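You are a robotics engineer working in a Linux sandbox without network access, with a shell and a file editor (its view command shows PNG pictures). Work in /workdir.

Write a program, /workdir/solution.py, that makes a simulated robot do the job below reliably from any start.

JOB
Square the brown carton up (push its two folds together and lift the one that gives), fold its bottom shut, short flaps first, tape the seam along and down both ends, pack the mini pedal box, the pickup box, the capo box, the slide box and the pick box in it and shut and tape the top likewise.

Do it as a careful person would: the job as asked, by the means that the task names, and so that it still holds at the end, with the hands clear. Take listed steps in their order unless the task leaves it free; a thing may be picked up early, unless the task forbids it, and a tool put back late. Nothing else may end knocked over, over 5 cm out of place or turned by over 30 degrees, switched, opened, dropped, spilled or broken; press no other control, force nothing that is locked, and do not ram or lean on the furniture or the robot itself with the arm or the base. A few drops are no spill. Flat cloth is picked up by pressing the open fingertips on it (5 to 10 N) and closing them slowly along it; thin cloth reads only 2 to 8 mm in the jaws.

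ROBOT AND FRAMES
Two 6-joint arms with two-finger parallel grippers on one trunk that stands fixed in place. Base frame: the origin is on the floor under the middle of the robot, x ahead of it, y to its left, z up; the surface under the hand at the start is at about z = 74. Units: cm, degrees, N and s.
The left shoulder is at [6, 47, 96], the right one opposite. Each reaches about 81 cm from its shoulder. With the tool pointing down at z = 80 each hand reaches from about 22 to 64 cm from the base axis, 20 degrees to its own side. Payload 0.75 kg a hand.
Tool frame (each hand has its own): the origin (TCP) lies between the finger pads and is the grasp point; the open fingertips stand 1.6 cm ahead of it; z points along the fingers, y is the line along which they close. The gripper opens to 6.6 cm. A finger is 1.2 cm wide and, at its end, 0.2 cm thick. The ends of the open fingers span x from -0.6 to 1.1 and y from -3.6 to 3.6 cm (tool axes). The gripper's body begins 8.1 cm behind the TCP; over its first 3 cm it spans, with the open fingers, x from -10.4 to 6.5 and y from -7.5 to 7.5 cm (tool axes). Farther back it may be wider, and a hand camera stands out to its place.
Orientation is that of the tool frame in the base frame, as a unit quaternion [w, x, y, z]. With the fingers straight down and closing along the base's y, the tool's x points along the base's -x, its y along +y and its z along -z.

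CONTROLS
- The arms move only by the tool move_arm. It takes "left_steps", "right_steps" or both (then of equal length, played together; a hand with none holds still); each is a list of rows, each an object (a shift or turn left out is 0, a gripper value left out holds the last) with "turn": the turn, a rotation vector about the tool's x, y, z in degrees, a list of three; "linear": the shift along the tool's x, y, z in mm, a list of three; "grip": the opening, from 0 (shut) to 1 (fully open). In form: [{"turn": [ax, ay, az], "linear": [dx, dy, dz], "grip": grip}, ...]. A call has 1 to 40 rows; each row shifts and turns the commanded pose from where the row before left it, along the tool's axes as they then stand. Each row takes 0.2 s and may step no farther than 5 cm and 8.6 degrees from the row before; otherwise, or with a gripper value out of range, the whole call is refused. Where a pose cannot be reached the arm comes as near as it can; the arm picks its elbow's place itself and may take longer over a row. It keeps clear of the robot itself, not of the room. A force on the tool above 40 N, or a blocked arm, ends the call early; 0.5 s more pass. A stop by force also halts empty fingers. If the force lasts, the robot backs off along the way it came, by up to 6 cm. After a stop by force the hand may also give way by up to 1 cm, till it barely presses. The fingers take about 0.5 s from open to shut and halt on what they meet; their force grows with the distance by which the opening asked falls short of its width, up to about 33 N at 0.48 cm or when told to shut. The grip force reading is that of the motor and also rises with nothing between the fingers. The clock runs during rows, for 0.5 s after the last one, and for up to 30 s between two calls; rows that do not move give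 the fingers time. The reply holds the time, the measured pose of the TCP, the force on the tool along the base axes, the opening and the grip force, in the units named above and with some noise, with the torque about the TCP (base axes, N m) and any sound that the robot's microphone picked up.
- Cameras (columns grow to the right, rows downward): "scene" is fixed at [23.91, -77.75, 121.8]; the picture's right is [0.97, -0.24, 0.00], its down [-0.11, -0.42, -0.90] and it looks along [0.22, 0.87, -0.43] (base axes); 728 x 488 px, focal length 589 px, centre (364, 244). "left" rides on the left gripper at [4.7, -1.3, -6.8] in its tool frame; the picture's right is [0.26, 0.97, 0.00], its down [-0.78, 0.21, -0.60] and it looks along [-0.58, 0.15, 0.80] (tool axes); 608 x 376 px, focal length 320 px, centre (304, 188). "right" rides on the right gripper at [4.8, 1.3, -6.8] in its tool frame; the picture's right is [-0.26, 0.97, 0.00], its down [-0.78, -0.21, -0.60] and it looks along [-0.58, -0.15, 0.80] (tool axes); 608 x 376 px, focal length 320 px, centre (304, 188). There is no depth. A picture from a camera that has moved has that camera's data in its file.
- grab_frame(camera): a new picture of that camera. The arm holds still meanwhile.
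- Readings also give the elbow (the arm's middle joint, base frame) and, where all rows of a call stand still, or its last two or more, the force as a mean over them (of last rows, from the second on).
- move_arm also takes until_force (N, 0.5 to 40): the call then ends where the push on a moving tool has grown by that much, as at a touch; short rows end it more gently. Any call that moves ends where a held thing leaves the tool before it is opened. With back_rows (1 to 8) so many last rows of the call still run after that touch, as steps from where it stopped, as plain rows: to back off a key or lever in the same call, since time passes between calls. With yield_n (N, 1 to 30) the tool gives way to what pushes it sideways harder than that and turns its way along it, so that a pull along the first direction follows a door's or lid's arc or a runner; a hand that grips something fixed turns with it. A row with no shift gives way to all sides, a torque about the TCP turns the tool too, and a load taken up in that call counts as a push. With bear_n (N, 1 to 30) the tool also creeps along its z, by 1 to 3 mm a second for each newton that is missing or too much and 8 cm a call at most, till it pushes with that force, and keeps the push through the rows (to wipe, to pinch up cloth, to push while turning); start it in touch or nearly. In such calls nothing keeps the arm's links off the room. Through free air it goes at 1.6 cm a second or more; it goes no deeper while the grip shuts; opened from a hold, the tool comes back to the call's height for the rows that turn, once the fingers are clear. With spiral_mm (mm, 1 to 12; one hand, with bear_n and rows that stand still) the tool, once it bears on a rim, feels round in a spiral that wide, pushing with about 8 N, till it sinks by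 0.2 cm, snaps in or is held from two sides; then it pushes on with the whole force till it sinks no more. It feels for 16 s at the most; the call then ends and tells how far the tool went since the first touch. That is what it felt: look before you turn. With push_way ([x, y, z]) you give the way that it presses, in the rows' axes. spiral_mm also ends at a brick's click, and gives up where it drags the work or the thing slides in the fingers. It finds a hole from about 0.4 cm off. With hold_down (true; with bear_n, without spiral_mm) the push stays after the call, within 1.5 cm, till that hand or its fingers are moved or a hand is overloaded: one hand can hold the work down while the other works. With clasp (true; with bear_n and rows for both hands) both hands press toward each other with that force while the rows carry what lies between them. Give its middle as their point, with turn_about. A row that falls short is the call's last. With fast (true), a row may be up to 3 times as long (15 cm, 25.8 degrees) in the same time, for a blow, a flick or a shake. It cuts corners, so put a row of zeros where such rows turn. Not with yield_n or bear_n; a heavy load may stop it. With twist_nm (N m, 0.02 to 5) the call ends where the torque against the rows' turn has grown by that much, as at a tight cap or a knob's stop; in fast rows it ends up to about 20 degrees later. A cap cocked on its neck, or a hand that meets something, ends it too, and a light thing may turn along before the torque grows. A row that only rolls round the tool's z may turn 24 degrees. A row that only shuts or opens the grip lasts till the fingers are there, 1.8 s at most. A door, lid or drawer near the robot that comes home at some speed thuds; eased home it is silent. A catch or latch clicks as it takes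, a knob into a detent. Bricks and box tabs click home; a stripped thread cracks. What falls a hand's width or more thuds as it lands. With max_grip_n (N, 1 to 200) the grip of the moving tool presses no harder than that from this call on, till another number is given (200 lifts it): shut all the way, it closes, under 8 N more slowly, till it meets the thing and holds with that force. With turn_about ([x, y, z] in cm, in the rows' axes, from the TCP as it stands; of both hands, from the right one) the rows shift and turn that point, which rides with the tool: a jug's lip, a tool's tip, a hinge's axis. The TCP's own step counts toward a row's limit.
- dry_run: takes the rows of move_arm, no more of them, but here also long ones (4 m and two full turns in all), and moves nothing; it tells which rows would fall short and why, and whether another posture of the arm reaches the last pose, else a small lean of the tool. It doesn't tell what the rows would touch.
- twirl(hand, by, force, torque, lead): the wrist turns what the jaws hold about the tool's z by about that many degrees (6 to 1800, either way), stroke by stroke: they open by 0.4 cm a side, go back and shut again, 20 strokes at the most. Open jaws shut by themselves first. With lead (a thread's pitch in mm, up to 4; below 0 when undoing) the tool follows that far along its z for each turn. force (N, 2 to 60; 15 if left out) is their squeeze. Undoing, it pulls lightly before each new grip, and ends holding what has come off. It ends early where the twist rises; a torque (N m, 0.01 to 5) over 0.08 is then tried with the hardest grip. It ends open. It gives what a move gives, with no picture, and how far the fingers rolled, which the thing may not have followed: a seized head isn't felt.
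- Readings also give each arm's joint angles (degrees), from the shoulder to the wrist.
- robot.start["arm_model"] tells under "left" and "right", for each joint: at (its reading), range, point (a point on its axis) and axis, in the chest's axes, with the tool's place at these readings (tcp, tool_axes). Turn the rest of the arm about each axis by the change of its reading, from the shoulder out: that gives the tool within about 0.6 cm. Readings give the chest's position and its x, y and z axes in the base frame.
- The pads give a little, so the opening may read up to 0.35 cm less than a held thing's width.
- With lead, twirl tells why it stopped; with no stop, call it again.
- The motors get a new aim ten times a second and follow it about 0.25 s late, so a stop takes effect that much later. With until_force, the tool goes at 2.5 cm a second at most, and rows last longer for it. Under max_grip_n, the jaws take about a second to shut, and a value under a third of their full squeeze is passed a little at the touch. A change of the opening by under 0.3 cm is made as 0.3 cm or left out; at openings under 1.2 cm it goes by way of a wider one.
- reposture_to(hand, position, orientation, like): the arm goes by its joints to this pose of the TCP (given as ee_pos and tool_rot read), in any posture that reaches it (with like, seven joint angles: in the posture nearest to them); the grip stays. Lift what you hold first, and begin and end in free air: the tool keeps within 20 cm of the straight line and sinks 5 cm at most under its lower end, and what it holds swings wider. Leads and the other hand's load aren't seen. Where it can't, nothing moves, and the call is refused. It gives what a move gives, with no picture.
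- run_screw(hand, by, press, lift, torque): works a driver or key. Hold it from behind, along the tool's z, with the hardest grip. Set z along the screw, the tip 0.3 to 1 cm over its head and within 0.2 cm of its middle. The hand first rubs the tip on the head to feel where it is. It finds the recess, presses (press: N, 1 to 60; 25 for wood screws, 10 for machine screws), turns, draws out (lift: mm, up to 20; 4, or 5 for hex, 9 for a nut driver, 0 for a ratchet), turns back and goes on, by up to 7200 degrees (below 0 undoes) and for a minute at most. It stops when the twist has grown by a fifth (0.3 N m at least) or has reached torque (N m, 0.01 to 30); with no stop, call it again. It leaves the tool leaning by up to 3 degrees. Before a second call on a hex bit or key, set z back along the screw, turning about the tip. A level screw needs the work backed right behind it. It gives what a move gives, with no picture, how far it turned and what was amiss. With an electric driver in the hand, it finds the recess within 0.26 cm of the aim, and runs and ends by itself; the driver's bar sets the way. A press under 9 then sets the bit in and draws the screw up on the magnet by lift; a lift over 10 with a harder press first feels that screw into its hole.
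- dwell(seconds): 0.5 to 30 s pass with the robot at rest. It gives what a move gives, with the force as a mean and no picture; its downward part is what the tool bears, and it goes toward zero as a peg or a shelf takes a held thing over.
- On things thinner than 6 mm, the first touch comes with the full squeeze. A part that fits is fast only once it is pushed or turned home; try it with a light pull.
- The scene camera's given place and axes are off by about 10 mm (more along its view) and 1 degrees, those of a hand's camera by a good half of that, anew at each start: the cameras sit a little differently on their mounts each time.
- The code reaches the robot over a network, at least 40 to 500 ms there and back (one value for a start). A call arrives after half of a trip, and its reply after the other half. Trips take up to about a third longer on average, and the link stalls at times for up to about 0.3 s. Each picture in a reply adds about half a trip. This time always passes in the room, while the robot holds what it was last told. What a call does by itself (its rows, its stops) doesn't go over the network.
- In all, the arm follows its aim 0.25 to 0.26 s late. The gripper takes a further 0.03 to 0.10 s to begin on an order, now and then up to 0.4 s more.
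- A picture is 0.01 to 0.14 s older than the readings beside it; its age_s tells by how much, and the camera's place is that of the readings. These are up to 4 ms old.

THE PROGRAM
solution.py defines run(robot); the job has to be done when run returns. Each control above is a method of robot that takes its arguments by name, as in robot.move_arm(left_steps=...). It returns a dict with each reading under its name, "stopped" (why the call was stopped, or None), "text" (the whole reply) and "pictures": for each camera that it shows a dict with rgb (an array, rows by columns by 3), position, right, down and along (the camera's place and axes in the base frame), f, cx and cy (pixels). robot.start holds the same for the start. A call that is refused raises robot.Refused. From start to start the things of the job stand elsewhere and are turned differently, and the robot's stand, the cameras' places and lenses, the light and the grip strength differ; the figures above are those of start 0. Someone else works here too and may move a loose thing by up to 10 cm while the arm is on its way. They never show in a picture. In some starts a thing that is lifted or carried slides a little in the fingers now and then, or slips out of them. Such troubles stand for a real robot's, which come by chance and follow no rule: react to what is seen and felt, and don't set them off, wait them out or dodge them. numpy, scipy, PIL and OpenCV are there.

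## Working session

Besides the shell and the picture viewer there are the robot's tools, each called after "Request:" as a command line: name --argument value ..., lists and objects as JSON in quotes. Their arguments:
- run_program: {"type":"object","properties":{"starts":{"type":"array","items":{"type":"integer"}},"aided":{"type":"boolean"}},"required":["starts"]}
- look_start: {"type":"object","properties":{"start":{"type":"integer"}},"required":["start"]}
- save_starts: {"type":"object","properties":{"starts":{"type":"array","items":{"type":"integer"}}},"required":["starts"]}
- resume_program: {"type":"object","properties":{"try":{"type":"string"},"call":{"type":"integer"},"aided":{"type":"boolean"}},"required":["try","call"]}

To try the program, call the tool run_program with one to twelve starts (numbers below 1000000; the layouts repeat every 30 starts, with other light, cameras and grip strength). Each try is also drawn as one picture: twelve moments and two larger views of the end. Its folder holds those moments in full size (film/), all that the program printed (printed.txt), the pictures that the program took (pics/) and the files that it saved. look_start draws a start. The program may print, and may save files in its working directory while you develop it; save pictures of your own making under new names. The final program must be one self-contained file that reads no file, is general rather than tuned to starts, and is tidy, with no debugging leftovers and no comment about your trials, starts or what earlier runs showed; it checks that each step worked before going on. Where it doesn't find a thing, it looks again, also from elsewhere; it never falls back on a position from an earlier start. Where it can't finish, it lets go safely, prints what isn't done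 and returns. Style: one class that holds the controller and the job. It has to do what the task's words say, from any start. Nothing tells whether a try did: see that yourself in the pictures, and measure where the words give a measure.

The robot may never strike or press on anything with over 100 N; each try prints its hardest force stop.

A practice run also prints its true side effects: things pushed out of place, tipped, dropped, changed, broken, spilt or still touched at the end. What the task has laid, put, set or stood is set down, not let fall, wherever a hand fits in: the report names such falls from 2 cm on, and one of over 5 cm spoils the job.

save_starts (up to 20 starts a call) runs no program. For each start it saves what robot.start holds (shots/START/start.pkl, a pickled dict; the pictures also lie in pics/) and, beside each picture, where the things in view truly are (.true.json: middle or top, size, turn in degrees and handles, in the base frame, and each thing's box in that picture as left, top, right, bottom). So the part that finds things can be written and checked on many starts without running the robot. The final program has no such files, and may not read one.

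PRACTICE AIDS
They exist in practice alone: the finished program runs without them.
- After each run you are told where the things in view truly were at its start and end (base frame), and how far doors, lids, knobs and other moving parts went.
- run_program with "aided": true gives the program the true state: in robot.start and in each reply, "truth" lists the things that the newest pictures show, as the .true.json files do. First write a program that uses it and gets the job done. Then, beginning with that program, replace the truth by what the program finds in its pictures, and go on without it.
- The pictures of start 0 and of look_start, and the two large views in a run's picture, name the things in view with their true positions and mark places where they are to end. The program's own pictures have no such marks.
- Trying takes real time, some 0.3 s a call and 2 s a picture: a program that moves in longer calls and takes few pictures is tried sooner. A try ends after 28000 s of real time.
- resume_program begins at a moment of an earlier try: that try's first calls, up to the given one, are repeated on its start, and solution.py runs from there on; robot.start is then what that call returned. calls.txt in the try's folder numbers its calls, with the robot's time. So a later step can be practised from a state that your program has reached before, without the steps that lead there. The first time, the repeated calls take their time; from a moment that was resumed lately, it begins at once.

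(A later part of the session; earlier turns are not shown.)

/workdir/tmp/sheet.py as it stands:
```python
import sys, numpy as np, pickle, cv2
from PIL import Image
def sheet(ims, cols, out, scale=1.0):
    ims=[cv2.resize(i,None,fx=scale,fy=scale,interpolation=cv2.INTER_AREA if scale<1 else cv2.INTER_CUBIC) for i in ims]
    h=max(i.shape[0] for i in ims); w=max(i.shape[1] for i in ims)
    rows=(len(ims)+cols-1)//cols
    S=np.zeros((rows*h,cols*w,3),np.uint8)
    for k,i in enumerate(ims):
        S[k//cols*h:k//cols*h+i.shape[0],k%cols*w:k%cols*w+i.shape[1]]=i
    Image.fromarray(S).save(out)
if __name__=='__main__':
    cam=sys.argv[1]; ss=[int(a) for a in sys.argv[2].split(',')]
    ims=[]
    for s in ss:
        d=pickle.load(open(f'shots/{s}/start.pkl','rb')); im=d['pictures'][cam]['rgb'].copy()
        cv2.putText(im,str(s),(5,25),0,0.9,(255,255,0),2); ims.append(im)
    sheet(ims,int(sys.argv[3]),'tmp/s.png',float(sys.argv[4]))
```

```bash
cd /workdir && cat src/h_tape.py src/i_pack.py
```

```text
    # ------------------------------------------------------------ the tape gun

    def grasp_handle(self, take):
        self.travel({'right': take(0, 8)[0]}, {'right': 5.4}, rest=1)
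        self.confirm('the tape gun', self.gun, shows_colour([self.picture('right')], RED, moved(self.gun, GUN_HANDLE)[0]))
        if self.gun_home is None:
            self.gun_home = self.gun
        self.take_hold('right', 'the handle', [2.15], take(0))

    def drag_gun(self, goal):
        """Takes the gun by its handle and draws it over the table."""
        self.look_at_gun()
        start = self.gun

        def take(slant, skew, roll, share, back=0):
            return glide(start, goal, share) @ gun_grip(slant, skew) @ turn('z', roll) @ shift(0, 0, -back)

        _, skew, _ = choices = grid((0, 10), (-10, 0, 10), (0, 180))
        move = Move(take, choices, (vec(0, 0, 1, 1), vec(8, 0, 0, 8)), 5.4, np.abs(skew) / 8)
        take = self.plan('move the tape gun', {'right': move}, skip=('gun', 'handle'), touch=('table',))['right']
        self.grasp_handle(take)
        self.follow({'right': take(ramp(0, 1))}, rest=1)
        self.grip(right=5.4)
        self.gun = goal
        self.follow({'right': take(1, 8)}, step=2.5, free=True)

    def plan_tilt(self, gun, grip, purpose):
        """The right hand's way to the gun's handle, and on with it till the gun hangs against the hand in this grip."""
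        def take(slant, skew, share, back=0, up=0):
            skewed = gun @ gun_grip(0, skew) @ invert(gun_grip(0))
            tilted = skewed @ shift(15.2, 0, -2.9) @ turn('y', 40 * share) @ shift(-15.2, 0, 2.9)
            return shift(0, 0, up) @ tilted @ grip @ turn('y', (slant - GUN_DROOP) * (1 - share)) @ shift(0, 0, -back)

        slant, skew = choices = grid((0, 8, 16, 24), range(-15, 16, 5))
        course = vec(0, 0, 0.5, 1, 1), vec(8, 0, 0, 0, 0), vec(0, 0, 0, 0, 8)
        move = Move(take, choices, course, 5.4, np.abs(skew) / 12 - slant / 60)
        return self.plan(purpose, {'right': move}, skip=('gun', 'handle'), touch=('table',))['right']

    def lift_gun(self):
        """Raises the handle in a light grip, so that the gun turns against the hand; then grips hard and lifts it."""
        self.look_at_gun()
        try:
            take = self.plan_tilt(self.gun, gun_grip(GUN_DROOP), 'take the tape gun')
        except NoRoom:
            self.drag_gun(self.gun_aside())
            take = self.plan_tilt(self.gun, gun_grip(GUN_DROOP), 'take the tape gun')
        self.grasp_handle(take)
        self.carry_gun(invert(gun_grip(GUN_DROOP)))
        try:
            self.follow({'right': take(ramp(0, 1.05, count=8))}, step=1.5, rest=2, max_grip_n=12)
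        finally:
            self.follow({'right': self.aimed('right')}, rest=4, max_grip_n=200)
        self.follow({'right': take(1, 0, 8)}, step=1.5, rest=1, free=True)

    def carry_gun(self, gun_in_hand):
        self.gun_in_hand = gun_in_hand
        self.carry(('gun', 'handle'), moved(gun_in_hand, GUN_HEAD + GUN_HANDLE), partial(self.lay_gun_down, self.gun))

    def lay_gun_down(self, goal):
        """Sets the gun's head on the table, and lowers the handle, which turns in the fingers."""
        take = self.plan_tilt(goal, invert(self.gun_in_hand), 'lay the tape gun down')
        self.travel({'right': take(1, 0, 8)[0]})
        self.gun = goal
        self.follow({'right': take(ramp(1, 0, count=8), 0, ramp(0, 0.6, count=8))}, step=1, rest=2)
        self.note('laid')
        self.grip(right=5.4)
        self.follow({'right': take(0, 8)}, step=2, free=True)

    def gun_aside(self):
        """A place for the gun that leaves room for packing."""
        x, y, _ = origin(self.gun)
        return stand(np.clip(x, 38, 48), min(y, max(-63, self.table.right + 9)), GUN_MIDDLE, np.clip(yaw_of(self.gun), -15, 15))

    def gun_is_home(self):
        off = step_between(self.gun_home, self.gun)
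        return norm(off[:2]) < 3 and abs(off[5]) < 22

    def gun_tools(self, *course):
        return seam_tools(self.carton.frame, self.gun_in_hand, *course)

    def plan_holds(self):
        """The left hand's ways to hold the long flaps shut ahead of the gun, and later the carton beside it."""
        def hold(along, aside, bearing, slant, roll, up, back=0):
            tips = self.carton.frame @ shift(along, aside, TOP + up)
            return tips @ lean(bearing, slant) @ shift(0, 0, -back) @ turn('z', roll) @ TIPS

        def roll_along(*stations):
            return Move(lambda _, *course: self.gun_tools(*course)[None], grid((0,)), SEAM[list(stations)].T, 2.2)

        along, _, bearing, _, _ = choices = grid((-7, -5, -3), (0,), (-30, -15, 0, 15), (25, 35, 45, 55), (0, 180))
        first = {'left': Move(hold, choices, (vec(8, 4, 0, 0, 0, 7), vec(0, 0, 0, 0, 0, 8)), OPEN, np.abs(along + 3) / 8 + np.abs(bearing) / 40),
                 'right': roll_along(0, 0, 1, 2, 3, 3)}
        along, *_ = choices = grid((-7, -4, 0, 4), (6.5,), range(-135, -29, 15), (35, 45, 55, 62), (0, 180))
        second = {'left': Move(hold, choices, (np.r_[4, [0] * 7], np.r_[6, [0] * 7]), 4, np.abs(along) / 8),
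                  'right': roll_along(3, 3, 4, 5, 6, 7, 8, 9)}
        shut = carton_solid(changed(self.carton, upper=[90] * 4))
        return [self.plan('hold the carton for taping', moves, touch=('carton',), skip=('platform',), carton=shut)['left']
                for moves in (first, second)]

    def roll(self, *points, step=0.8):
        """Takes the roller through points: along the seam, above it, the gun's pitch, and the pushes backward and down."""
        along, above, pitch, back, down = [ramp(*values, count=3) for values in zip(*points)]
        tools, forces = self.gun_tools(along, above, pitch), origin(turn('z', yaw_of(self.carton.frame)) @ shift(-back, 0, -down))
        self.follow({'right': pressing('right', tools, tools @ self.gun_in_hand @ ROLLER, forces)}, step=step, swing=4)
        self.note('roll', points[-1])

    def roll_over(self, normal, *points):
        """Rolls from point to point on a face whose normal is the carton's x (0) or z (2).

        Wherever the roller halts, the gun's place in the hand is corrected by where it feels the face to be.
        """
        first = self.gun_in_hand
        for last, point in zip(points[:1] + points, points):
            for _ in range(3):
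                self.roll(last, point)
                if self.width('right') > PRIED:
                    break
                to_carton = invert(self.carton.frame) @ self.tool('right')
                miss = (vec(point[0], 0, TOP + point[1]) - origin(to_carton @ self.gun_in_hand @ ROLLER)) * np.eye(3)[normal]
                self.carry_gun(invert(to_carton) @ shift(*miss) @ to_carton @ self.gun_in_hand)
                self.note('felt', miss[normal])
                if norm(origin(self.gun_in_hand) - origin(first)) > 3.5:
                    self.carry_gun(first)
                    raise Trouble('the roller does not meet the carton where it should')
                if norm(miss) < 0.35:
                    break
                last = point

    def tape_seam(self):
        """Tapes up one end, along the seam and down the other end, while the left hand holds the carton."""
        hold, brace = self.plan_holds()
        corner, end, top = HALF_LENGTH + CARD, HALF_LENGTH + CARD + ROLLER_RADIUS, ROLLER_RADIUS
        self.travel({'left': hold(8)[0], 'right': self.gun_tools(20, 0, 100)}, {'left': OPEN}, rest=1)
        self.check_carton([self.picture('left')])
        self.follow({'left': hold(vec(5, 1))}, step=0.8)
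        self.follow({'left': pressed('left', hold(0.5), vec(0, 0, -15))}, step=0.7, rest=1, openings={'left': 4.5})
        self.note('held')
        self.roll((end + 3, -5.5, 102, 0, 0), (end + 0.5, -5.5, 102, 0, 0), step=1.5)
        self.roll_over(0, (end, -5.5, 102, 7, 0), (end, -2.5, 102, 7, -2))
        self.roll((end, -2.5, 102, 7, -2), (end, 0, 102, 7, -2), (end - 0.3, top + 1.3, 102, 5, 0), (corner - 0.6, top + 1.3, 102, 0, 0))
        self.roll_over(2, (corner - 0.6, top, 102, 0, 7), (8, top, 97, 2, 7), (5, top, 92, 2, 7))
        self.carton = changed(self.carton, upper=[90] * 4)
        self.follow({'left': hold(vec(2, 7), vec(0, 8))}, step=1.5, free=True)
        self.travel({'left': brace(4, 6)[0]}, {'left': 4})
        self.follow({'left': join(brace(vec(3, 0.6)), pressed('left', brace(0.4), vec(0, 0, -12)))}, step=1, rest=1)
        self.roll_over(2, (5, top, 92, 2, 7), (0.5, top, 78, 2, 7), (-4, top, 65, 2, 7), (-9, top, 41, 1, 7))
        self.roll((-9, top, 41, 1, 7), (-corner, top, 36, 2, 7), (-end - 0.9, top - 0.4, 34, 1, 2), (-end - 0.9, -0.7, 33, 0, 0))
        self.roll_over(0, (-end, -0.7, 33, -7, 0), (-end, -3, 31, -7, 2), (-end, -5.5, 30, -7, 2))
        self.passes += 1
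        # Rocking the gun forward draws the tape over the blade.
        self.roll((-end, -5.5, 30, -7, 2), (-end - 0.5, -5.5, 48, -3, 0), (-end - 4, -5.5, 62, 0, 0))
        self.roll((-end - 4, -5.5, 62, 0, 0), (-end - 6, -2, 65, 0, 0), (-end - 6, 6, 65, 0, 0), step=1.2)
        self.follow({'left': brace(vec(2, 4), vec(0, 6))}, step=2, free=True)

    def tape(self):
        self.lift_gun()
        self.look_at_held_gun()
        self.tape_seam()
        try:
            self.lay_gun_down(self.gun_home if self.packed else self.gun_aside())
        except NoRoom:
            self.load.put_back()

    # ------------------------------------------------------------ packing

    def staging_room(self, cartons):
        """Places on the table where a box can change hands, and the room that each has beside each opened carton."""
        x, y = grid(np.arange(24, 50, 1.5), np.arange(-14, 20, 1.5))
        places = np.c_[x, y, np.full(len(x), TABLE + 1)]
        reach = np.minimum(*[62 - norm(places[:, :2] - SHOULDER[hand][:2]) for hand in HANDS])
        room = np.minimum.reduce([reach / 2, x[:, 0] - self.table.near - 4, distance(places, self.around('table', 'carton', *BOXES)) - 5])
        shadow = [block(shift(0, -2.5), 23, 22, 99)]
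        return places, np.minimum(room, (distance(apply(invert(cartons), places), shadow) - 8) / 2)

    def packing_place(self):
        """Where the carton is to stand so that the boxes can change hands to the left of it."""
        return self.choose_place(ON_BOTTOM, PACKING, lambda paths: self.staging_room(paths[:, -1])[1].max(-1))

    def flap_move(self, goal, bent):
        """The right hand's ways to pinch the near long flap deeply, draw the carton to the goal by it and bend it."""
        start, first = self.carton.frame, self.carton.upper[0]

        def pinch(along, skew, roll, depth, share, angle, back=0):
            flap = flap_frame(changed(self.carton, frame=glide(start, goal, share)), 0, angle)
            return flap @ shift(along, 0, depth) @ turn('y', 180 + skew) @ turn('z', roll) @ TIPS @ shift(0, 0, -back)

        along, skew, _, depth = choices = grid(range(-6, 7, 3), range(-60, 61, 10), (0, 180), (1.5, 2.5, 3.5))
        course = np.r_[0, ramp(0, 1), [1] * 16], np.r_[[first] * 6, ramp(first, bent, count=16)], np.r_[8, [0] * 22]
        move = Move(pinch, choices, course, 3.5, np.abs(along) / 8 + np.abs(skew) / 100 + depth / 3)
        return move, carton_solid(changed(self.with_flaps((0,), course[1]), frame=glide(start, goal, course[0])))

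    def work_flap(self, goal, bent, rest, press):
        """Draws the open carton to a goal by its near long flap, and holds that bent till its crease has set."""
        first, (move, solid) = self.carton.upper[0], self.flap_move(goal, bent)
        self.park('left')
        pinch = self.plan('take the carton by its flap', {'right': move}, skip=self.packed, carton=solid)['right']
        self.begin({'right': pinch}, 3.5, 0, first, 8)
        self.take_hold('right', 'the flap', [CARD], pinch(0, first))
        self.follow({'right': pinch(ramp(0, 1), first)}, step=1)
        self.place_carton(changed(self.carton, frame=goal))
        self.note('towed')

        def bend(*angles):
            crease = flap_frame(self.carton, 0, ramp(*angles, count=8))
            self.follow({'right': pressing('right', pinch(1, ramp(*angles, count=8)), crease, vec(0, 0, -press))}, step=1, swing=4)

        bend(first, first)
        bend(first, (first + bent) / 2)
        self.note('half')
        bend((first + bent) / 2, bent)
        self.note('bent')
        self.wait(10)
        self.note('bent')
        bend(bent, rest)
        self.follow({'right': pinch(1, rest)}, rest=1)
        self.grip(right=3.5)
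        self.follow({'right': pinch(1, rest, 8)}, step=2, free=True)
        self.carton = self.with_flaps((0,), rest)

    @staticmethod
    def box_move(name, start, goal, high, toppled=False):
        """A hand's ways to take a box by its sides and to set it down at the goal.

        A box that has toppled onto its narrow side is set down so tilted that it sinks onto its broad face.
        """
        _, width, height = BOXES[name].size

        def hold(slant, roll, half_turn, tilt_start, tilt_goal, box, placed, up=0, back=0):
            tilt = np.where(placed, tilt_goal, tilt_start)
            up = up + (width * np.abs(sin(tilt)) + height * (cos(tilt) - 1)) / 2
            tips = shift(0, 0, max(height / 2 - 1.9, 1 - height / 2)) @ lean(0, slant) @ turn('z', roll) @ shift(back / 2, 0, -back)
            return shift(0, 0, up) @ box @ turn('z', half_turn * placed) @ turn('x', tilt) @ tips @ TIPS

        slants = (-45, -33, -24, -17, -9, 0, 9, 17, 24, 33, 45)
        tilts = (-52, 52) if toppled else (-24, -20, -16, -8, 0, 8, 16, 20, 24)
        slant, _, _, tilt_start, tilt_goal = choices = grid(slants, (0, 180), (0, 180), (-15, -8, 0, 8, 15), tilts)
        cost = np.abs(slant) / 60 + np.abs(tilt_start) / 9 + np.abs(tilt_goal) / 30
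        course = np.array([start] * 3 + [goal] * 2), vec(0, 0, 0, 1, 1), vec(4, 0, 9, high, 0), vec(6, 0, 0, 0, 0)
        return Move(hold, choices, course, width + 1, cost)

    def spot_of(self, name):
        along, across, above = BOXES[name].spot
        return self.carton.frame @ stand(along, across, 1.5 * CARD - HINGE_HEIGHT[0] + above + BOXES[name].size[2] / 2, 90)

    def box_options(self, name):
        return {'skip': (name, *self.packed), 'touch': ('table', 'tray', 'carton'), 'mind_other': False}

    def transfer(self, hand, name, goal, high):
        """Picks a box up and sets it down."""
        def set_down(place, placed, above):
            self.travel({hand: hold(place, placed, above)[0]}, rest=1)
            if placed and hand == 'right':
                self.check_carton([self.picture(hand)])
            self.boxes[name] = place
            self.follow({hand: hold(place, placed, vec(above / 2 + 1, 2))}, step=2)
            self.follow({hand: hold(place, placed, 0)}, step=0.7, rest=1)
            self.note('down', name)
            self.grip(**{hand: width + 0.7})
            if toppled and placed:
                self.toppled.remove(name)
                self.follow({hand: self.aimed(hand) @ shift(0, 0, -3.5)}, step=0.6)
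            self.follow({hand: shift(0, 0, vec(2, above)) @ self.aimed(hand)}, step=1.5, free=True)

        (_, width, height), toppled = BOXES[name].size, name in self.toppled
        move = self.box_move(name, self.boxes[name], goal, high, toppled)
        hold = self.plan(f'move the {name}', {hand: move}, **self.box_options(name))[hand]
        self.park(OTHER[hand])
        self.travel({hand: hold(self.boxes[name], 0, 4, 6)[0]}, {hand: min(width + 2.4, OPEN)}, rest=1)
        self.check_box(name, [self.picture(hand)])
        start = self.boxes[name]
        self.take_hold(hand, f'the {name}', [width, height], hold(start, 0, vec(5, 0.6)), hold(start, 0))
        self.carry((name,), moved(invert(hold(start, 0)[0]) @ start, box_solid(name)), partial(set_down, start, 0, 9))
        self.follow({hand: hold(start, 0, 9)}, step=2, free=True)
        if self.holds(hand, [width]) == toppled:
            self.toppled ^= {name}
            raise Trouble(f'the {name} lies on another face')
        set_down(goal, 1, high)

    def staging_spot(self, name):
        """Where the left hand is to put a box, so that the right one can take it."""
        places, room = self.staging_room(self.carton.frame)
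        x, y, _ = places[np.argmax(room)]
        ranked = []
        for spot in stand(x, y, TABLE + BOXES[name].size[2] / 2, np.arange(0, 180, 30)):
            moves = (self.box_move(name, self.boxes[name], spot, 7, name in self.toppled),
                     self.box_move(name, spot, self.spot_of(name), 17))
            bring, pack = (self.weigh({hand: move}, **self.box_options(name)) for hand, move in zip(HANDS, moves))
            if min(bring.room, pack.room) >= self.least_room:
                ranked.append((bring.score + pack.score + worth(self.room_for(spot[None], outline(box_solid(name)), name)), spot))
        if not ranked:
            raise NoRoom(f'there is no place for the {name} to change hands')
        return max(ranked, key=lambda entry: entry[0])[1]

    def pack(self, name):
        """Does what is next to get a box packed: making way for the hand, bringing the box near, or setting it in."""
        if self.carton.upper[0] < -28:
            with suppress(NoRoom):
                if name not in self.toppled:
                    return self.transfer('right', name, self.spot_of(name), 17)
            with suppress(NoRoom):
                return self.transfer('left', name, self.staging_spot(name), 7)
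        self.work_flap(self.packing_place(), -85, -40, 15)
        return self.look_at_carton()
```

View /workdir/runs/076_start168/film.png

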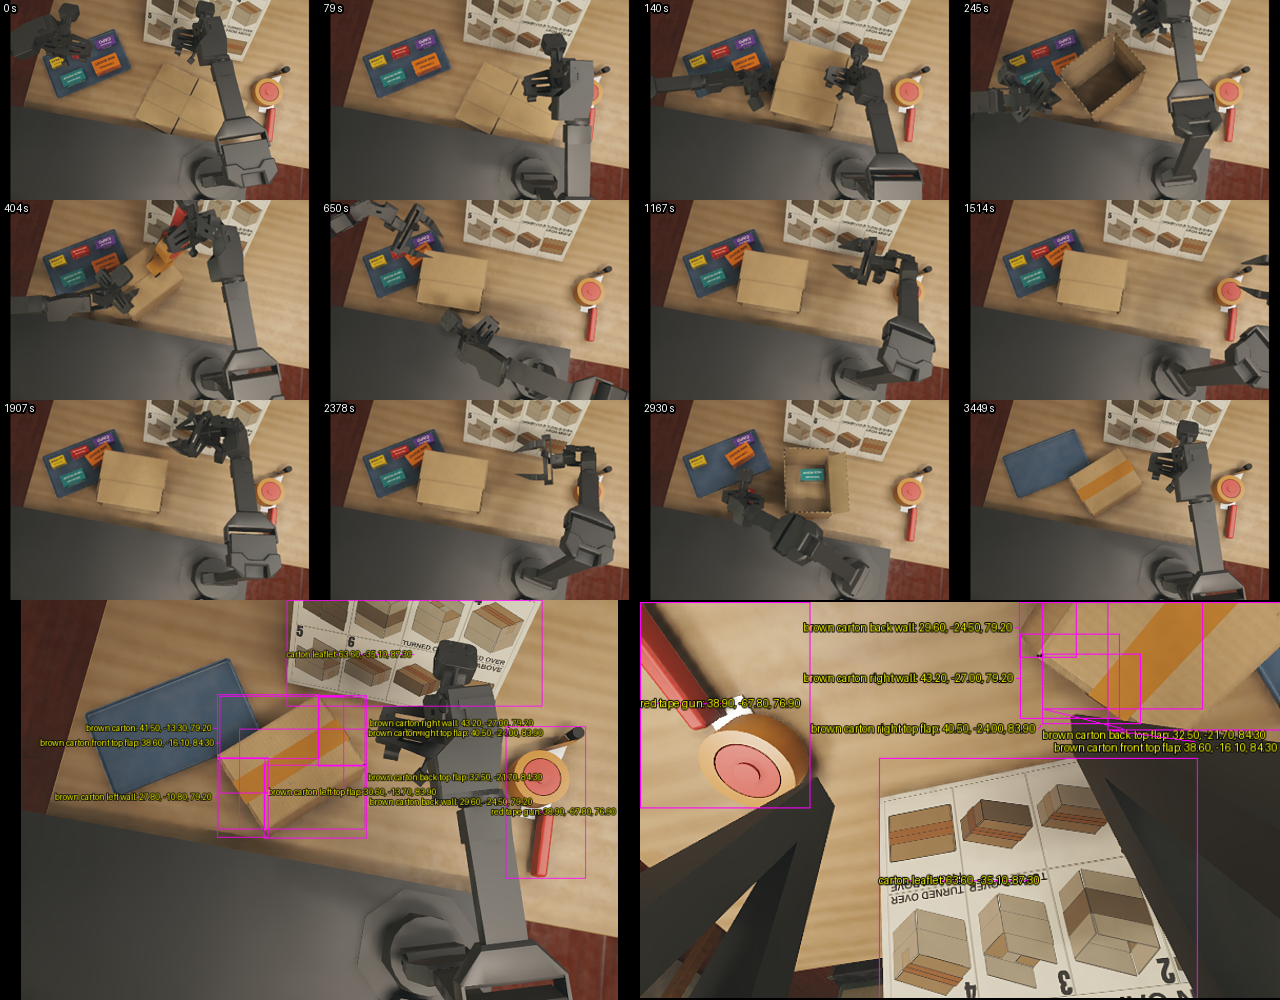

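```bash
cd /workdir && cat tmp/ld.py tmp/v.py; ls runs/076_start168/pics | grep png | tr '\n' ' '; sed -n '195,240p' runs/076_start168/calls.txt | cut -c1-150
```

```text
import sys, glob, pickle, json
sys.path.insert(0,'/workdir')
for f in sorted(glob.glob('/workdir/src/[a-c]*_*.py')): exec(compile(open(f).read(),f,'exec'))
exec(compile(open('/workdir/dev/truth.py').read(),'truth','exec'))
np.set_printoptions(precision=2, suppress=True, linewidth=200)
def load_shots(run):
    S = pickle.load(open(f'/workdir/runs/{run}/shots.pkl','rb'))
    fs = sorted([f for f in glob.glob(f'/workdir/runs/{run}/pics/*.png') if 'scene' not in f and '/000_' not in f], key=lambda f:int(f.split('/')[-1].split('_')[0]))
    return S, fs
def wire(im, s, solid, col=(0,255,0), Z=1):
    for fr,h in solid:
        C=np.array(list(itertools.product((-1,1),repeat=3)))
        p=(project(s,apply(fr,C*h))+.5)*Z-.5
        for i in range(8):
            for j in range(i):
                if np.abs(C[i]-C[j]).sum()==2: cv2.line(im,tuple(np.round(p[i]*16).astype(int).tolist()),tuple(np.round(p[j]*16).astype(int).tolist()),col,1,cv2.LINE_AA,4)
def shots_of(run, calls=None):
    """the shots of a run, with their pictures"""
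    S, fs = load_shots(run)
    assert len(S) == len(fs), (len(S), len(fs))
    out = []
    for s, f in zip(S, fs):
        if calls is None or s.call in calls or s.step in calls:
            s.rgb = cv2.cvtColor(cv2.imread(f), cv2.COLOR_BGR2RGB); s.run = run; out.append(s)
    return out
def sheet(ims, cols, scale=1, name='/workdir/tmp/s.png'):
    ims = [cv2.resize(i, None, fx=scale, fy=scale, interpolation=cv2.INTER_AREA) if scale != 1 else i for i in ims]
    ims += [ims[0]*0]*(-len(ims) % cols)
    cv2.imwrite(name, cv2.cvtColor(np.vstack([np.hstack(ims[i:i+cols]) for i in range(0, len(ims), cols)]), cv2.COLOR_RGB2BGR))
def tag(s, extra=''):
    im = s.rgb.copy(); cv2.putText(im, f'{s.call} {s.step} {extra}', (4, 22), 0, .7, (255, 255, 0), 2); return im
def ready(s):
    o = OTHER[s.hand]
    s.free = free_view(s, *arm_balls(o, s.state['q'][o], hand_balls(o, s.state['width'][o]))); s.edges = None
    return s
def groups(run, pred=lambda s: True):
    """shots taken together"""
    G = []
    for s in shots_of(run):
        if not pred(s): continue
        if G and G[-1][-1].call == s.call - 1: G[-1].append(s)
        else: G.append([s])
    return G
RUNS65 = ['065_start%d' % k for k in (50, 48, 56, 38, 42, 33, 52, 44)]
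def level(c):
    if not lying(c): return changed(c, frame=stand(*origin(c.frame)[:2], ON_FLAPS if c.frame[2,3]>83 else ON_BOTTOM, yaw_of(c.frame)))
    g=ground_of(c); return changed(c, frame=lying_carton(stand(g[0,3],g[1,3],TABLE,yaw_of(g)),c.shear).frame)
def dots(im, s, solid, col, around=[]):
    P=edge_pieces(solid); v=seen_pieces(s,P,solid+around); px=project(s,P).reshape(-1,2,2)[v]
    for a,b in px: cv2.circle(im,tuple(np.rint((a+b)/2).astype(int).tolist()),1,col,-1)
    return im
import sys, glob, numpy as np, cv2, os
from PIL import Image
sys.path.insert(0,'/workdir/tmp')
from sheet import sheet
cols=int(sys.argv[1]); sc=float(sys.argv[2]); fs=sys.argv[3:]
ims=[]
for f in fs:
    im=np.array(Image.open(f).convert('RGB')); cv2.putText(im,os.path.basename(f)[:-4],(5,20),0,0.6,(255,255,0),2); ims.append(im)
sheet(ims,cols,'/workdir/tmp/s.png',sc)
000_left.png 000_right.png 000_scene.png 002_left.png 003_right.png 006_left.png 007_right.png 010_left.png 011_right.png 014_left.png 015_right.png 017_left.png 019_right.png 021_left.png 023_right.png 026_left.png 027_right.png 029_left.png 031_right.png 035_right.png 043_left.png 044_right.png 047_left.png 048_right.png 071_left.png 073_right.png 077_right.png 084_left.png 085_right.png 089_right.png 098_left.png 099_right.png 102_left.png 103_right.png 111_left.png 112_right.png 115_left.png 116_right.png 133_left.png 134_right.png 136_right.png 140_right.png 149_right.png 151_left.png 153_left.png 194_right.png 196_left.png 197_right.png 199_left.png 200_right.png 208_left.png 209_right.png 211_left.png 212_right.png 220_left.png 221_right.png 223_left.png 224_right.png 232_left.png 233_right.png 235_left.png 238_right.png 240_left.png 243_right.png 245_left.png 248_right.png 250_right.png 256_left.png 257_right.png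 259_left.png 262_right.png 264_left.png 267_right.png 269_left.png 272_right.png 274_right.png 280_left.png 281_right.png 283_left.png 285_right.png 288_left.png 290_right.png 293_left.png 295_right.png 298_right.png 303_left.png 304_right.png 306_left.png 309_right.png 311_left.png 313_right.png 316_left.png 318_right.png 320_right.png 326_left.png 327_right.png 329_left.png 331_right.png 334_left.png 336_right.png 338_left.png 341_right.png 343_right.png 348_left.png 349_right.png 352_left.png 354_right.png 356_left.png 358_right.png 361_left.png 363_right.png 365_right.png 371_left.png 372_right.png 374_left.png 376_right.png 378_left.png 380_right.png 383_left.png 385_right.png 387_right.png 392_left.png 394_right.png 396_left.png 398_right.png 400_left.png 402_right.png 405_left.png 407_right.png 409_right.png 414_left.png 415_right.png 418_left.png 420_right.png 422_left.png 424_right.png 426_left.png 429_right.png 431_right.png 436_left.png 437_right.png 440_right.png 448_left.png 449_right.png 452_right.png 466_left.png 467_right.png 469_left.png 472_left.png 483_left.png 486_right.png 492_right.png 498_right.png 501_left.png 512_left.png 515_right.png 522_right.png 528_right.png 531_right.png 536_left.png 537_right.png 539_left.png 542_right.png 548_right.png 554_right.png 557_left.png 568_left.png 570_left.png 573_right.png 579_right.png 585_right.png 589_left.png 600_left.png 603_right.png 609_right.png 615_right.png 618_right.png 631_left.png 632_right.png 634_left.png 635_right.png 642_left.png 643_right.png 646_left.png 647_right.png 662_left.png 663_right.png 665_right.png 668_right.png 676_right.png 678_left.png 680_left.png 716_right.png 718_left.png 719_right.png 195 567.5 s grab_frame
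196 580.7 s move_arm
197 581.1 s grab_frame
198 598.4 s move_arm
199 598.8 s grab_frame
200 623.1 s move_arm
201 623.5 s grab_frame
202 650.0 s move_arm
203 650.4 s grab_frame
204 681.5 s move_arm
205 681.8 s grab_frame
206 714.7 s move_arm
207 715.0 s grab_frame
208 750.2 s move_arm
209 750.6 s grab_frame
210 782.4 s move_arm
211 784.1 s move_arm
212 787.8 s move_arm
213 791.4 s move_arm
214 791.7 s grab_frame
215 792.2 s grab_frame
216 808.0 s move_arm
217 808.3 s grab_frame
218 829.7 s move_arm
219 830.0 s grab_frame
220 857.6 s move_arm
221 857.9 s grab_frame
222 889.8 s move_arm
223 890.1 s grab_frame
224 923.1 s move_arm
225 923.5 s grab_frame
226 956.3 s move_arm
227 956.7 s grab_frame
228 990.9 s move_arm
229 991.3 s grab_frame
230 1023.1 s move_arm
231 1024.8 s move_arm
232 1029.5 s move_arm
233 1033.3 s move_arm
234 1033.6 s grab_frame
235 1034.1 s grab_frame
236 1049.8 s move_arm
237 1050.2 s grab_frame
238 1071.6 s move_arm
239 1071.9 s grab_frame
240 1098.6 s move_arm
```

```bash
cd /workdir && cat src/c_w_fit.py
```

```text
# ---------------------------------------------------------------- fitting shapes to pictures

DIRECTIONS = 12
# A piece of an edge speaks against a shape where a picture bears it out less than this.
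DOUBT = 0.2


def edge_maps(shot):
    """For each direction, how much more of an edge runs through or near each pixel than round about it."""
    light, (v, u) = np.log(shot.rgb.astype(np.float32) + 15), np.mgrid[-6:7, -6:7]
    strength = []
    for angle in np.arange(DIRECTIONS) * 180 / DIRECTIONS:
        along, across = u * cos(angle) + v * sin(angle), v * cos(angle) - u * sin(angle)
        step = cv2.filter2D(light, -1, across * np.exp(-(along / 3.5) ** 2 - (across / 1.2) ** 2))
        strength.append(np.sqrt(cv2.transform(step * step, np.ones((1, 3)))))
    peak, grain = cv2.dilate(np.max(strength, 0), np.ones((3, 3))) + 1e-6, np.median(strength[0][shot.free > 0])
    maps = []
    for edge in strength:
        edge = (edge / peak) ** 3 * edge ** 2 / (edge ** 2 + (4 * grain) ** 2) * shot.free
        wide = cv2.dilate(edge, np.ones((7, 7)))
        both = cv2.GaussianBlur(edge, (0, 0), 0.6) + cv2.GaussianBlur(wide, (0, 0), 2.2) - cv2.blur(edge + wide, (45, 45))
        maps.append((60 * both * shot.free).astype(np.int8))
    return np.array(maps)


def halved(shot):
    """A picture at half its size."""
    return changed(shot, rgb=cv2.resize(shot.rgb, None, fx=0.5, fy=0.5, interpolation=cv2.INTER_AREA), edges=None,
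                   free=np.pad(shot.free[2:-2:2, 2:-2:2], 1), focal=shot.focal / 2, centre=shot.centre / 2 - 0.25)


def edge_pieces(solid):
    """Short pieces of the edges of a solid: their starts and ends in turn."""
    ends = [apply(frame, block_pieces(*half)) for frame, half in solid]
    stack = np.broadcast_shapes(*[part.shape[:-2] for part in ends])
    return np.concatenate([np.broadcast_to(part, stack + part.shape[-2:]) for part in ends], -2)


@cache
def block_pieces(*half):
    pieces = set()
    for axis in np.flatnonzero(vec(*half) > 0.25):
        marks = np.linspace(-half[axis], half[axis], int(half[axis] / 0.6) + 2)
        for corner in itertools.product(*[(-h, h) for h in half]):
            points = [corner[:axis] + (mark,) + corner[axis + 1:] for mark in marks]
            pieces.update(zip(points, points[1:]))
    return np.reshape(sorted(pieces), (-1, 3))


def in_sight(shot, points, solid):
    """Which points no block of the solid hides from the camera."""
    seen = np.ones(points.shape[:-1], bool)
    for frame, half in solid:
        if half.min() > 0:
            eye = apply(invert(frame), origin(shot.camera)[None])
            way = apply(invert(frame), points) - eye + 1e-9
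            middle, reach = -eye / way, (half - 0.03) / np.abs(way)
            enter, leave = (middle - reach).max(-1), (middle + reach).min(-1)
            seen = seen & ((enter > leave) | (enter > 1) | (leave < 0))
    return seen


def looked_up(image, pixels, *layer):
    """The values of an image at pixels, and nought outside it."""
    u, v = (np.clip(np.rint(pixels[..., k]), 0, image.shape[-1 - k] - 1).astype(int) for k in (0, 1))
    return image[(*layer, v, u)]


def support(shot, pieces, camera=None):
    """For each piece of an edge, how much of it a picture bears out, and how much it could show, in pixels."""
    if shot.edges is None:
        shot.edges = edge_maps(shot)
    pixels = project(shot, pieces, camera).astype(np.float32)
    middle, way = (pixels[..., ::2, :] + pixels[..., 1::2, :]) / 2, pixels[..., 1::2, :] - pixels[..., ::2, :]
    direction = np.rint(atan(way[..., 1], way[..., 0]) * (DIRECTIONS / 180)).astype(int) % DIRECTIONS
    length = np.minimum(np.hypot(way[..., 0], way[..., 1]), 14)
    return looked_up(shot.edges, middle, direction) * length / 120, looked_up(shot.free, middle) * length


def seen_pieces(shot, pieces, solid):
    return in_sight(shot, (pieces[..., ::2, :] + pieces[..., 1::2, :]) / 2, solid)


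def agreement(shots, solid, around):
    """How much of a solid's edges the pictures bear out, and how much they could show."""
    pieces = edge_pieces(solid)
    return sum((np.array(support(shot, pieces)) * seen_pieces(shot, pieces, solid + around)).sum(-1) for shot in shots)


def evidence(shots, solid, around):
    borne, shown = agreement(shots, solid, around)
    return borne - DOUBT * shown


def likeness(shots, solid, around):
    """The share of a solid's edges that the pictures bear out: about a third if it is there."""
    borne, shown = agreement(shots, solid, around)
    return borne / (shown + 100)


def likely_shifts(shots, solid, around, pivot, reach, swing, step=1.0):
    """The shifts over the table, and the turns about a pivot, that bring a solid's edges best onto those of the pictures."""
    steps = np.hstack(grid(*[np.arange(-reach, reach + 0.1, step)] * 2, np.arange(-swing, swing + 0.1, 4 * step)))
    back = invert(shift(*pivot) @ stand(steps[:, 0], steps[:, 1], 0, steps[:, 2]) @ shift(*-pivot))
    pieces, score = edge_pieces(solid), np.zeros(len(steps))
    for shot in shots:
        seen = pieces.reshape(-1, 2, 3)[seen_pieces(shot, pieces, solid + around)]
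        seen = seen[::len(seen) // 160 + 1].reshape(-1, 3)
        for batch in np.array_split(np.arange(len(steps)), len(steps) // 1500 + 1):
            score[batch] += support(shot, seen, back[batch] @ shot.camera)[0].sum(-1)
    found = []
    for _ in range(3):
        found.append(steps[score.argmax()])
        score[norm((steps - found[-1]) / (1, 1, 4)) < 2.5 * step] = -np.inf
    return found


def refine(shots, shape, values, steps, around):
    """Changes the values till the edges of the solid shape(*values) lie best on those of the pictures."""
    nudges = np.hstack(grid(*[(0, -step, step) if step else (0,) for step in steps]))
    for scale in (1, 0.4, 0.15):
        solid = shape(*values)
        seen = [np.repeat(seen_pieces(shot, edge_pieces(solid), solid + around), 2) for shot in shots]
        for _ in range(6):
            pieces = edge_pieces(shape(*(values + scale * nudges).T))
            best = np.argmax(sum(support(shot, pieces[:, part])[0].sum(-1) for shot, part in zip(shots, seen)))
            values = values + scale * nudges[best]
            if not best:
                break
    return values


def lying(carton):
    return carton.frame[..., 2, 2].max() < 0.5


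def nudged(carton, x, y, yaw, shear):
    """The carton shifted and turned on the table, and with another shear under the same upper side."""
    if not lying(carton):
        return changed(carton, frame=shift(x, y) @ carton.frame @ turn('z', yaw), shear=shear)
    ground = shift(x, y) @ ground_of(carton) @ turn('z', yaw) @ shift(2 * HALF_WIDTH * (cos(carton.shear) - cos(shear)))
    return changed(carton, frame=lying_carton(ground, shear).frame, shear=shear)


def fit_walls(shots, guess, around, step=(0, 0, 0)):
    """The carton at the place, near a guessed one, and with the shear that the pictures show."""
    shape = partial(nudged, guess)
    shears = np.clip(guess.shear + np.arange(-16, 17, 2), 1, 179)
    shear = shears[evidence(shots, carton_solid(shape(*step, shears)), around).argmax()]
    return shape(*refine(shots, lambda *values: carton_solid(shape(*values)), vec(*step, shear), (0.5, 0.5, 2, 3), around))


def fit_flaps(shots, carton, around):
    """The carton with its upper flaps at the angles that the pictures show.

    The long ones may hide the short ones, and taped ones stay shut.
    """
    for k in (0, 2, 1, 3):
        if max(carton.upper[::2]) < (30 if k % 2 else 90):
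            angles = np.arange(-70, 111 if k % 2 else 90, 1.0)
            score = evidence(shots, [flap_block(carton, k, angles)], carton_solid(carton, (k,)) + around)
            score += 20 * np.exp(-((angles - carton.upper[k]) / 10) ** 2)
            carton = changed(carton, upper=carton.upper[:k] + [angles[score.argmax()]] + carton.upper[k + 1:])
    return carton


def fit_carton(shots, guess, around, reach=12, swing=24):
    """The carton that the pictures show near a guessed one."""
    pivot = origin(ground_of(guess) if lying(guess) else guess.frame)
    found = [fit_walls(shots, guess, around, step) for step in likely_shifts(shots, carton_solid(guess), around, pivot, reach, swing)]
    carton = max(found, key=lambda carton: agreement(shots, carton_solid(carton), around)[0])
    return fit_walls(shots, carton if lying(carton) else fit_flaps(shots, carton, around), around)


def fit_level(shots, solid, frame, around):
    """The level frame, near a given one, that lays a solid's edges best on those of the pictures."""
    def place(x, y, yaw):
        return shift(x, y) @ frame @ turn('z', yaw)

    found = [place(*refine(shots, lambda *values: moved(place(*values), solid), step, (0.2, 0.2, 1), around))
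             for step in likely_shifts(shots, moved(frame, solid), around, origin(frame), 2, 10, 0.33)]
    return max(found, key=lambda frame: evidence(shots, moved(frame, solid), around))


def tints(shot, *colours):
    """Where a picture shows one of the colours, with any print on them."""
    mask = np.any([tinted(shot, colour) for colour in colours], 0).astype(np.uint8)
    return cv2.morphologyEx(mask, cv2.MORPH_CLOSE, np.ones((7, 7))) * shot.free


def colour_share(shots, colours, points):
    """For each point, the share of the pictures showing it that have one of the colours there."""
    votes, views = np.zeros((2,) + points.shape[:-1])
    for shot in shots:
        pixels = project(shot, points)
        votes, views = votes + looked_up(tints(shot, *colours), pixels), views + looked_up(shot.free, pixels)
    return (votes / np.maximum(views, 1)).astype(np.float32)


def shows_colour(shots, colour, part):
    """Whether the pictures have a colour on most of what they show of a block's top."""
    frame, half = part
    points = apply(frame, np.hstack(grid(np.linspace(-0.9, 0.9, 15), (-0.6, 0, 0.6), (1,))) * half)
    shown = np.any([looked_up(shot.free, project(shot, points)) for shot in shots], 0)
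    return colour_share(shots, [colour], points).sum() >= 0.7 * shown.sum()


def raster(half):
    return np.stack(np.meshgrid(*[np.arange(-half, half + 0.1, 0.5)] * 2, [0], indexing='ij'), -1)[:, :, 0]


def coloured_places(shots, colours, patch, centre, reach):
    """The level frames within reach of a centre where the footprint of a solid best fits a patch of colour."""
    places, window = raster(reach + 16) + centre, raster(int(norm(outline(patch)).max()) + 3)
    share, yaws, fits = colour_share(shots, colours, places), np.arange(0, 360, 8), []
    for yaw in yaws:
        gap = distance(window, moved(turn('z', yaw), patch))
        inside, about = gap <= 0, (gap > 0.6) & (gap < 2)
        fits.append(cv2.filter2D(share, -1, inside / inside.sum() - about / about.sum())[32:-32, 32:-32])
    best, yaw, places, found = np.max(fits, 0), yaws[np.argmax(fits, 0)], places[32:-32, 32:-32], []
    while len(found) < 3 and best.max() > 0.15:
        at = np.unravel_index(best.argmax(), best.shape)
        found.append(stand(*places[at], yaw[at]))
        best[norm(places - places[at]) < 4] = 0
    return found


def find_coloured(shots, colours, patch, edges, top, guess, reach, around):
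    """The level frame of a thing at a guessed one or within reach of it, or None.

    It is told by its edges, and by a patch of colour that lies `top` above its frame; glare may turn that pale.
    """
    places = coloured_places(shots, colours, patch, origin(guess @ shift(0, 0, top)), reach)
    inside, best, found = raster(16)[distance(raster(16), patch) <= 0] + vec(0, 0, top), 0, None
    for start in [guess] + [place @ shift(0, 0, -top) for place in places]:
        frame = fit_level(shots, edges, start, around)
        like = likeness(shots, moved(frame, edges), around)
        full, pale = (colour_share(shots, tones, apply(frame, inside)).mean()
                      for tones in (colours, [(hue, spread, 0.15) for hue, spread, _ in colours]))
        score = like + (full + pale) / 10
        if like > 0.18 and pale > 0.15 and score > max(best, 0.27) and distance(origin(frame)[None], around)[0] > 0:
            best, found = score, frame
    return found


def find_box(shots, name, guess, reach, around):
    solid = box_solid(name)
    frame = find_coloured(shots, [BOXES[name].colour], solid, solid, BOXES[name].size[2] / 2, guess, reach, around)
    return None if frame is None else frame @ turn('z', 180 * (frame[:2, 0] @ guess[:2, 0] < 0))


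def find_gun(shots, guess, reach, around):
    return find_coloured(shots, [RED], GUN_RED, GUN_EDGES, 2, guess, reach, around)


def find_grip(shots, tool):
    """The tool's frame on the gun that it holds, or None."""
    def grip(x, y, z, slant, skew):
        return shift(x, y, z) @ gun_grip(GUN_DROOP + slant, skew)

    def edges(*values):
        return moved(tool @ invert(grip(*values)), GUN_EDGES)

    tried = np.hstack(grid(np.arange(-4, 4.1, 0.5), (0,), np.arange(-2.5, 2.6, 0.5), np.arange(-16, 17, 2), (0,)))
    values = refine(shots, edges, tried[evidence(shots, edges(*tried.T), []).argmax()], (0.3, 0.15, 0.3, 1.5, 0.8), [])
    return grip(*values) if likeness(shots, edges(*values), []) > 0.15 else None


def find_tray(shots, guess):
    return find_coloured(shots, [TRAY_BLUE] + [kind.colour for kind in BOXES.values()], TRAY, TRAY, 1, guess, 28, [])


def find_leaflet(shots, points):
    """The leaflet's foot: roughly from the points that lie on its sheet, and then from the sheet's edges."""
    points = points[(points[:, 2] > TABLE + 5) & (points[:, 2] < TABLE + 27) & (norm(points[:, :2] - (65, -10)) < 55)]
    if len(points) < 15:
        return None
    x, yaw = grid(np.arange(35, 85, 0.5), np.arange(-30, 31.0))
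    feet = (turn('z', yaw) @ shift(x, 0, TABLE))[:, 0]
    on_sheet = np.abs(apply(invert(feet @ SHEET), points)[..., 2]) < 0.5
    best = on_sheet.sum(1).argmax()
    foot = feet[best] @ shift(0, np.median(apply(invert(feet[best]), points[on_sheet[best]])[:, 1]))
    feet = foot @ shift(0, np.arange(-16, 16, 0.25))
    foot = fit_level(shots, LEAFLET_EDGES, feet[evidence(shots, moved(feet, LEAFLET_EDGES), []).argmax()], [])
    return foot if on_sheet[best].sum() >= 15 else None


def table_edge(shots, lines, length):
    """Which of these frames lies along an edge of the table with its y; the first if the pictures show none."""
    score = evidence(shots, [block(lines, 0, length, 0)], PLATFORM)
    return origin(lines[score.argmax() if score.max() > 25 else 0])


def taped_cells(shots, carton):
    """For places up one end, along the seam and down the other end: 1 if taped, -1 if bare, 0 if not seen."""
    end = HALF_LENGTH + CARD
    places = carton.frame @ join(shift(end, 0, TOP - vec(3.2, 1.3)) @ turn('y', 90), shift(np.arange(10, -11, -2.0), 0, TOP),
                                 shift(-end, 0, TOP - vec(1.3, 3.2)) @ turn('y', -90))
    along, across = grid((-0.3, 0, 0.3), (-4.2, -3.6, -1.3, -0.8, 0.8, 1.3, 3.6, 4.2))
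    points, strip = apply(places, np.c_[along, across, 0 * along]), np.abs(across[:, 0]) < 2
    warmer, weight = np.zeros((2, len(places)))
    for shot in shots:
        light, pixels = np.log(cv2.blur(shot.rgb, (3, 3)).astype(np.float32) + 5), project(shot, points)
        warmth = looked_up(light[..., 0] - light[..., 2], pixels)
        facing = (unit(origin(shot.camera) - origin(places)) * places[:, :3, 2]).sum(1)
        seen = looked_up(shot.free, pixels).all(1) * np.maximum(facing - 0.2, 0)
        warmer, weight = warmer + seen * (np.median(warmth[:, strip], 1) - np.median(warmth[:, ~strip], 1)), weight + seen
    return np.sign(warmer - 0.2 * weight)
```

```bash
cd /workdir && P=runs/076_start168/pics; python3 tmp/v.py 3 0.75 $P/220_left.png $P/223_left.png $P/224_right.png $P/232_left.png $P/233_right.png $P/235_left.png $P/238_right.png $P/240_left.png $P/243_right.png $P/436_left.png $P/437_right.png $P/440_right.png
```

```text
(no output)
```

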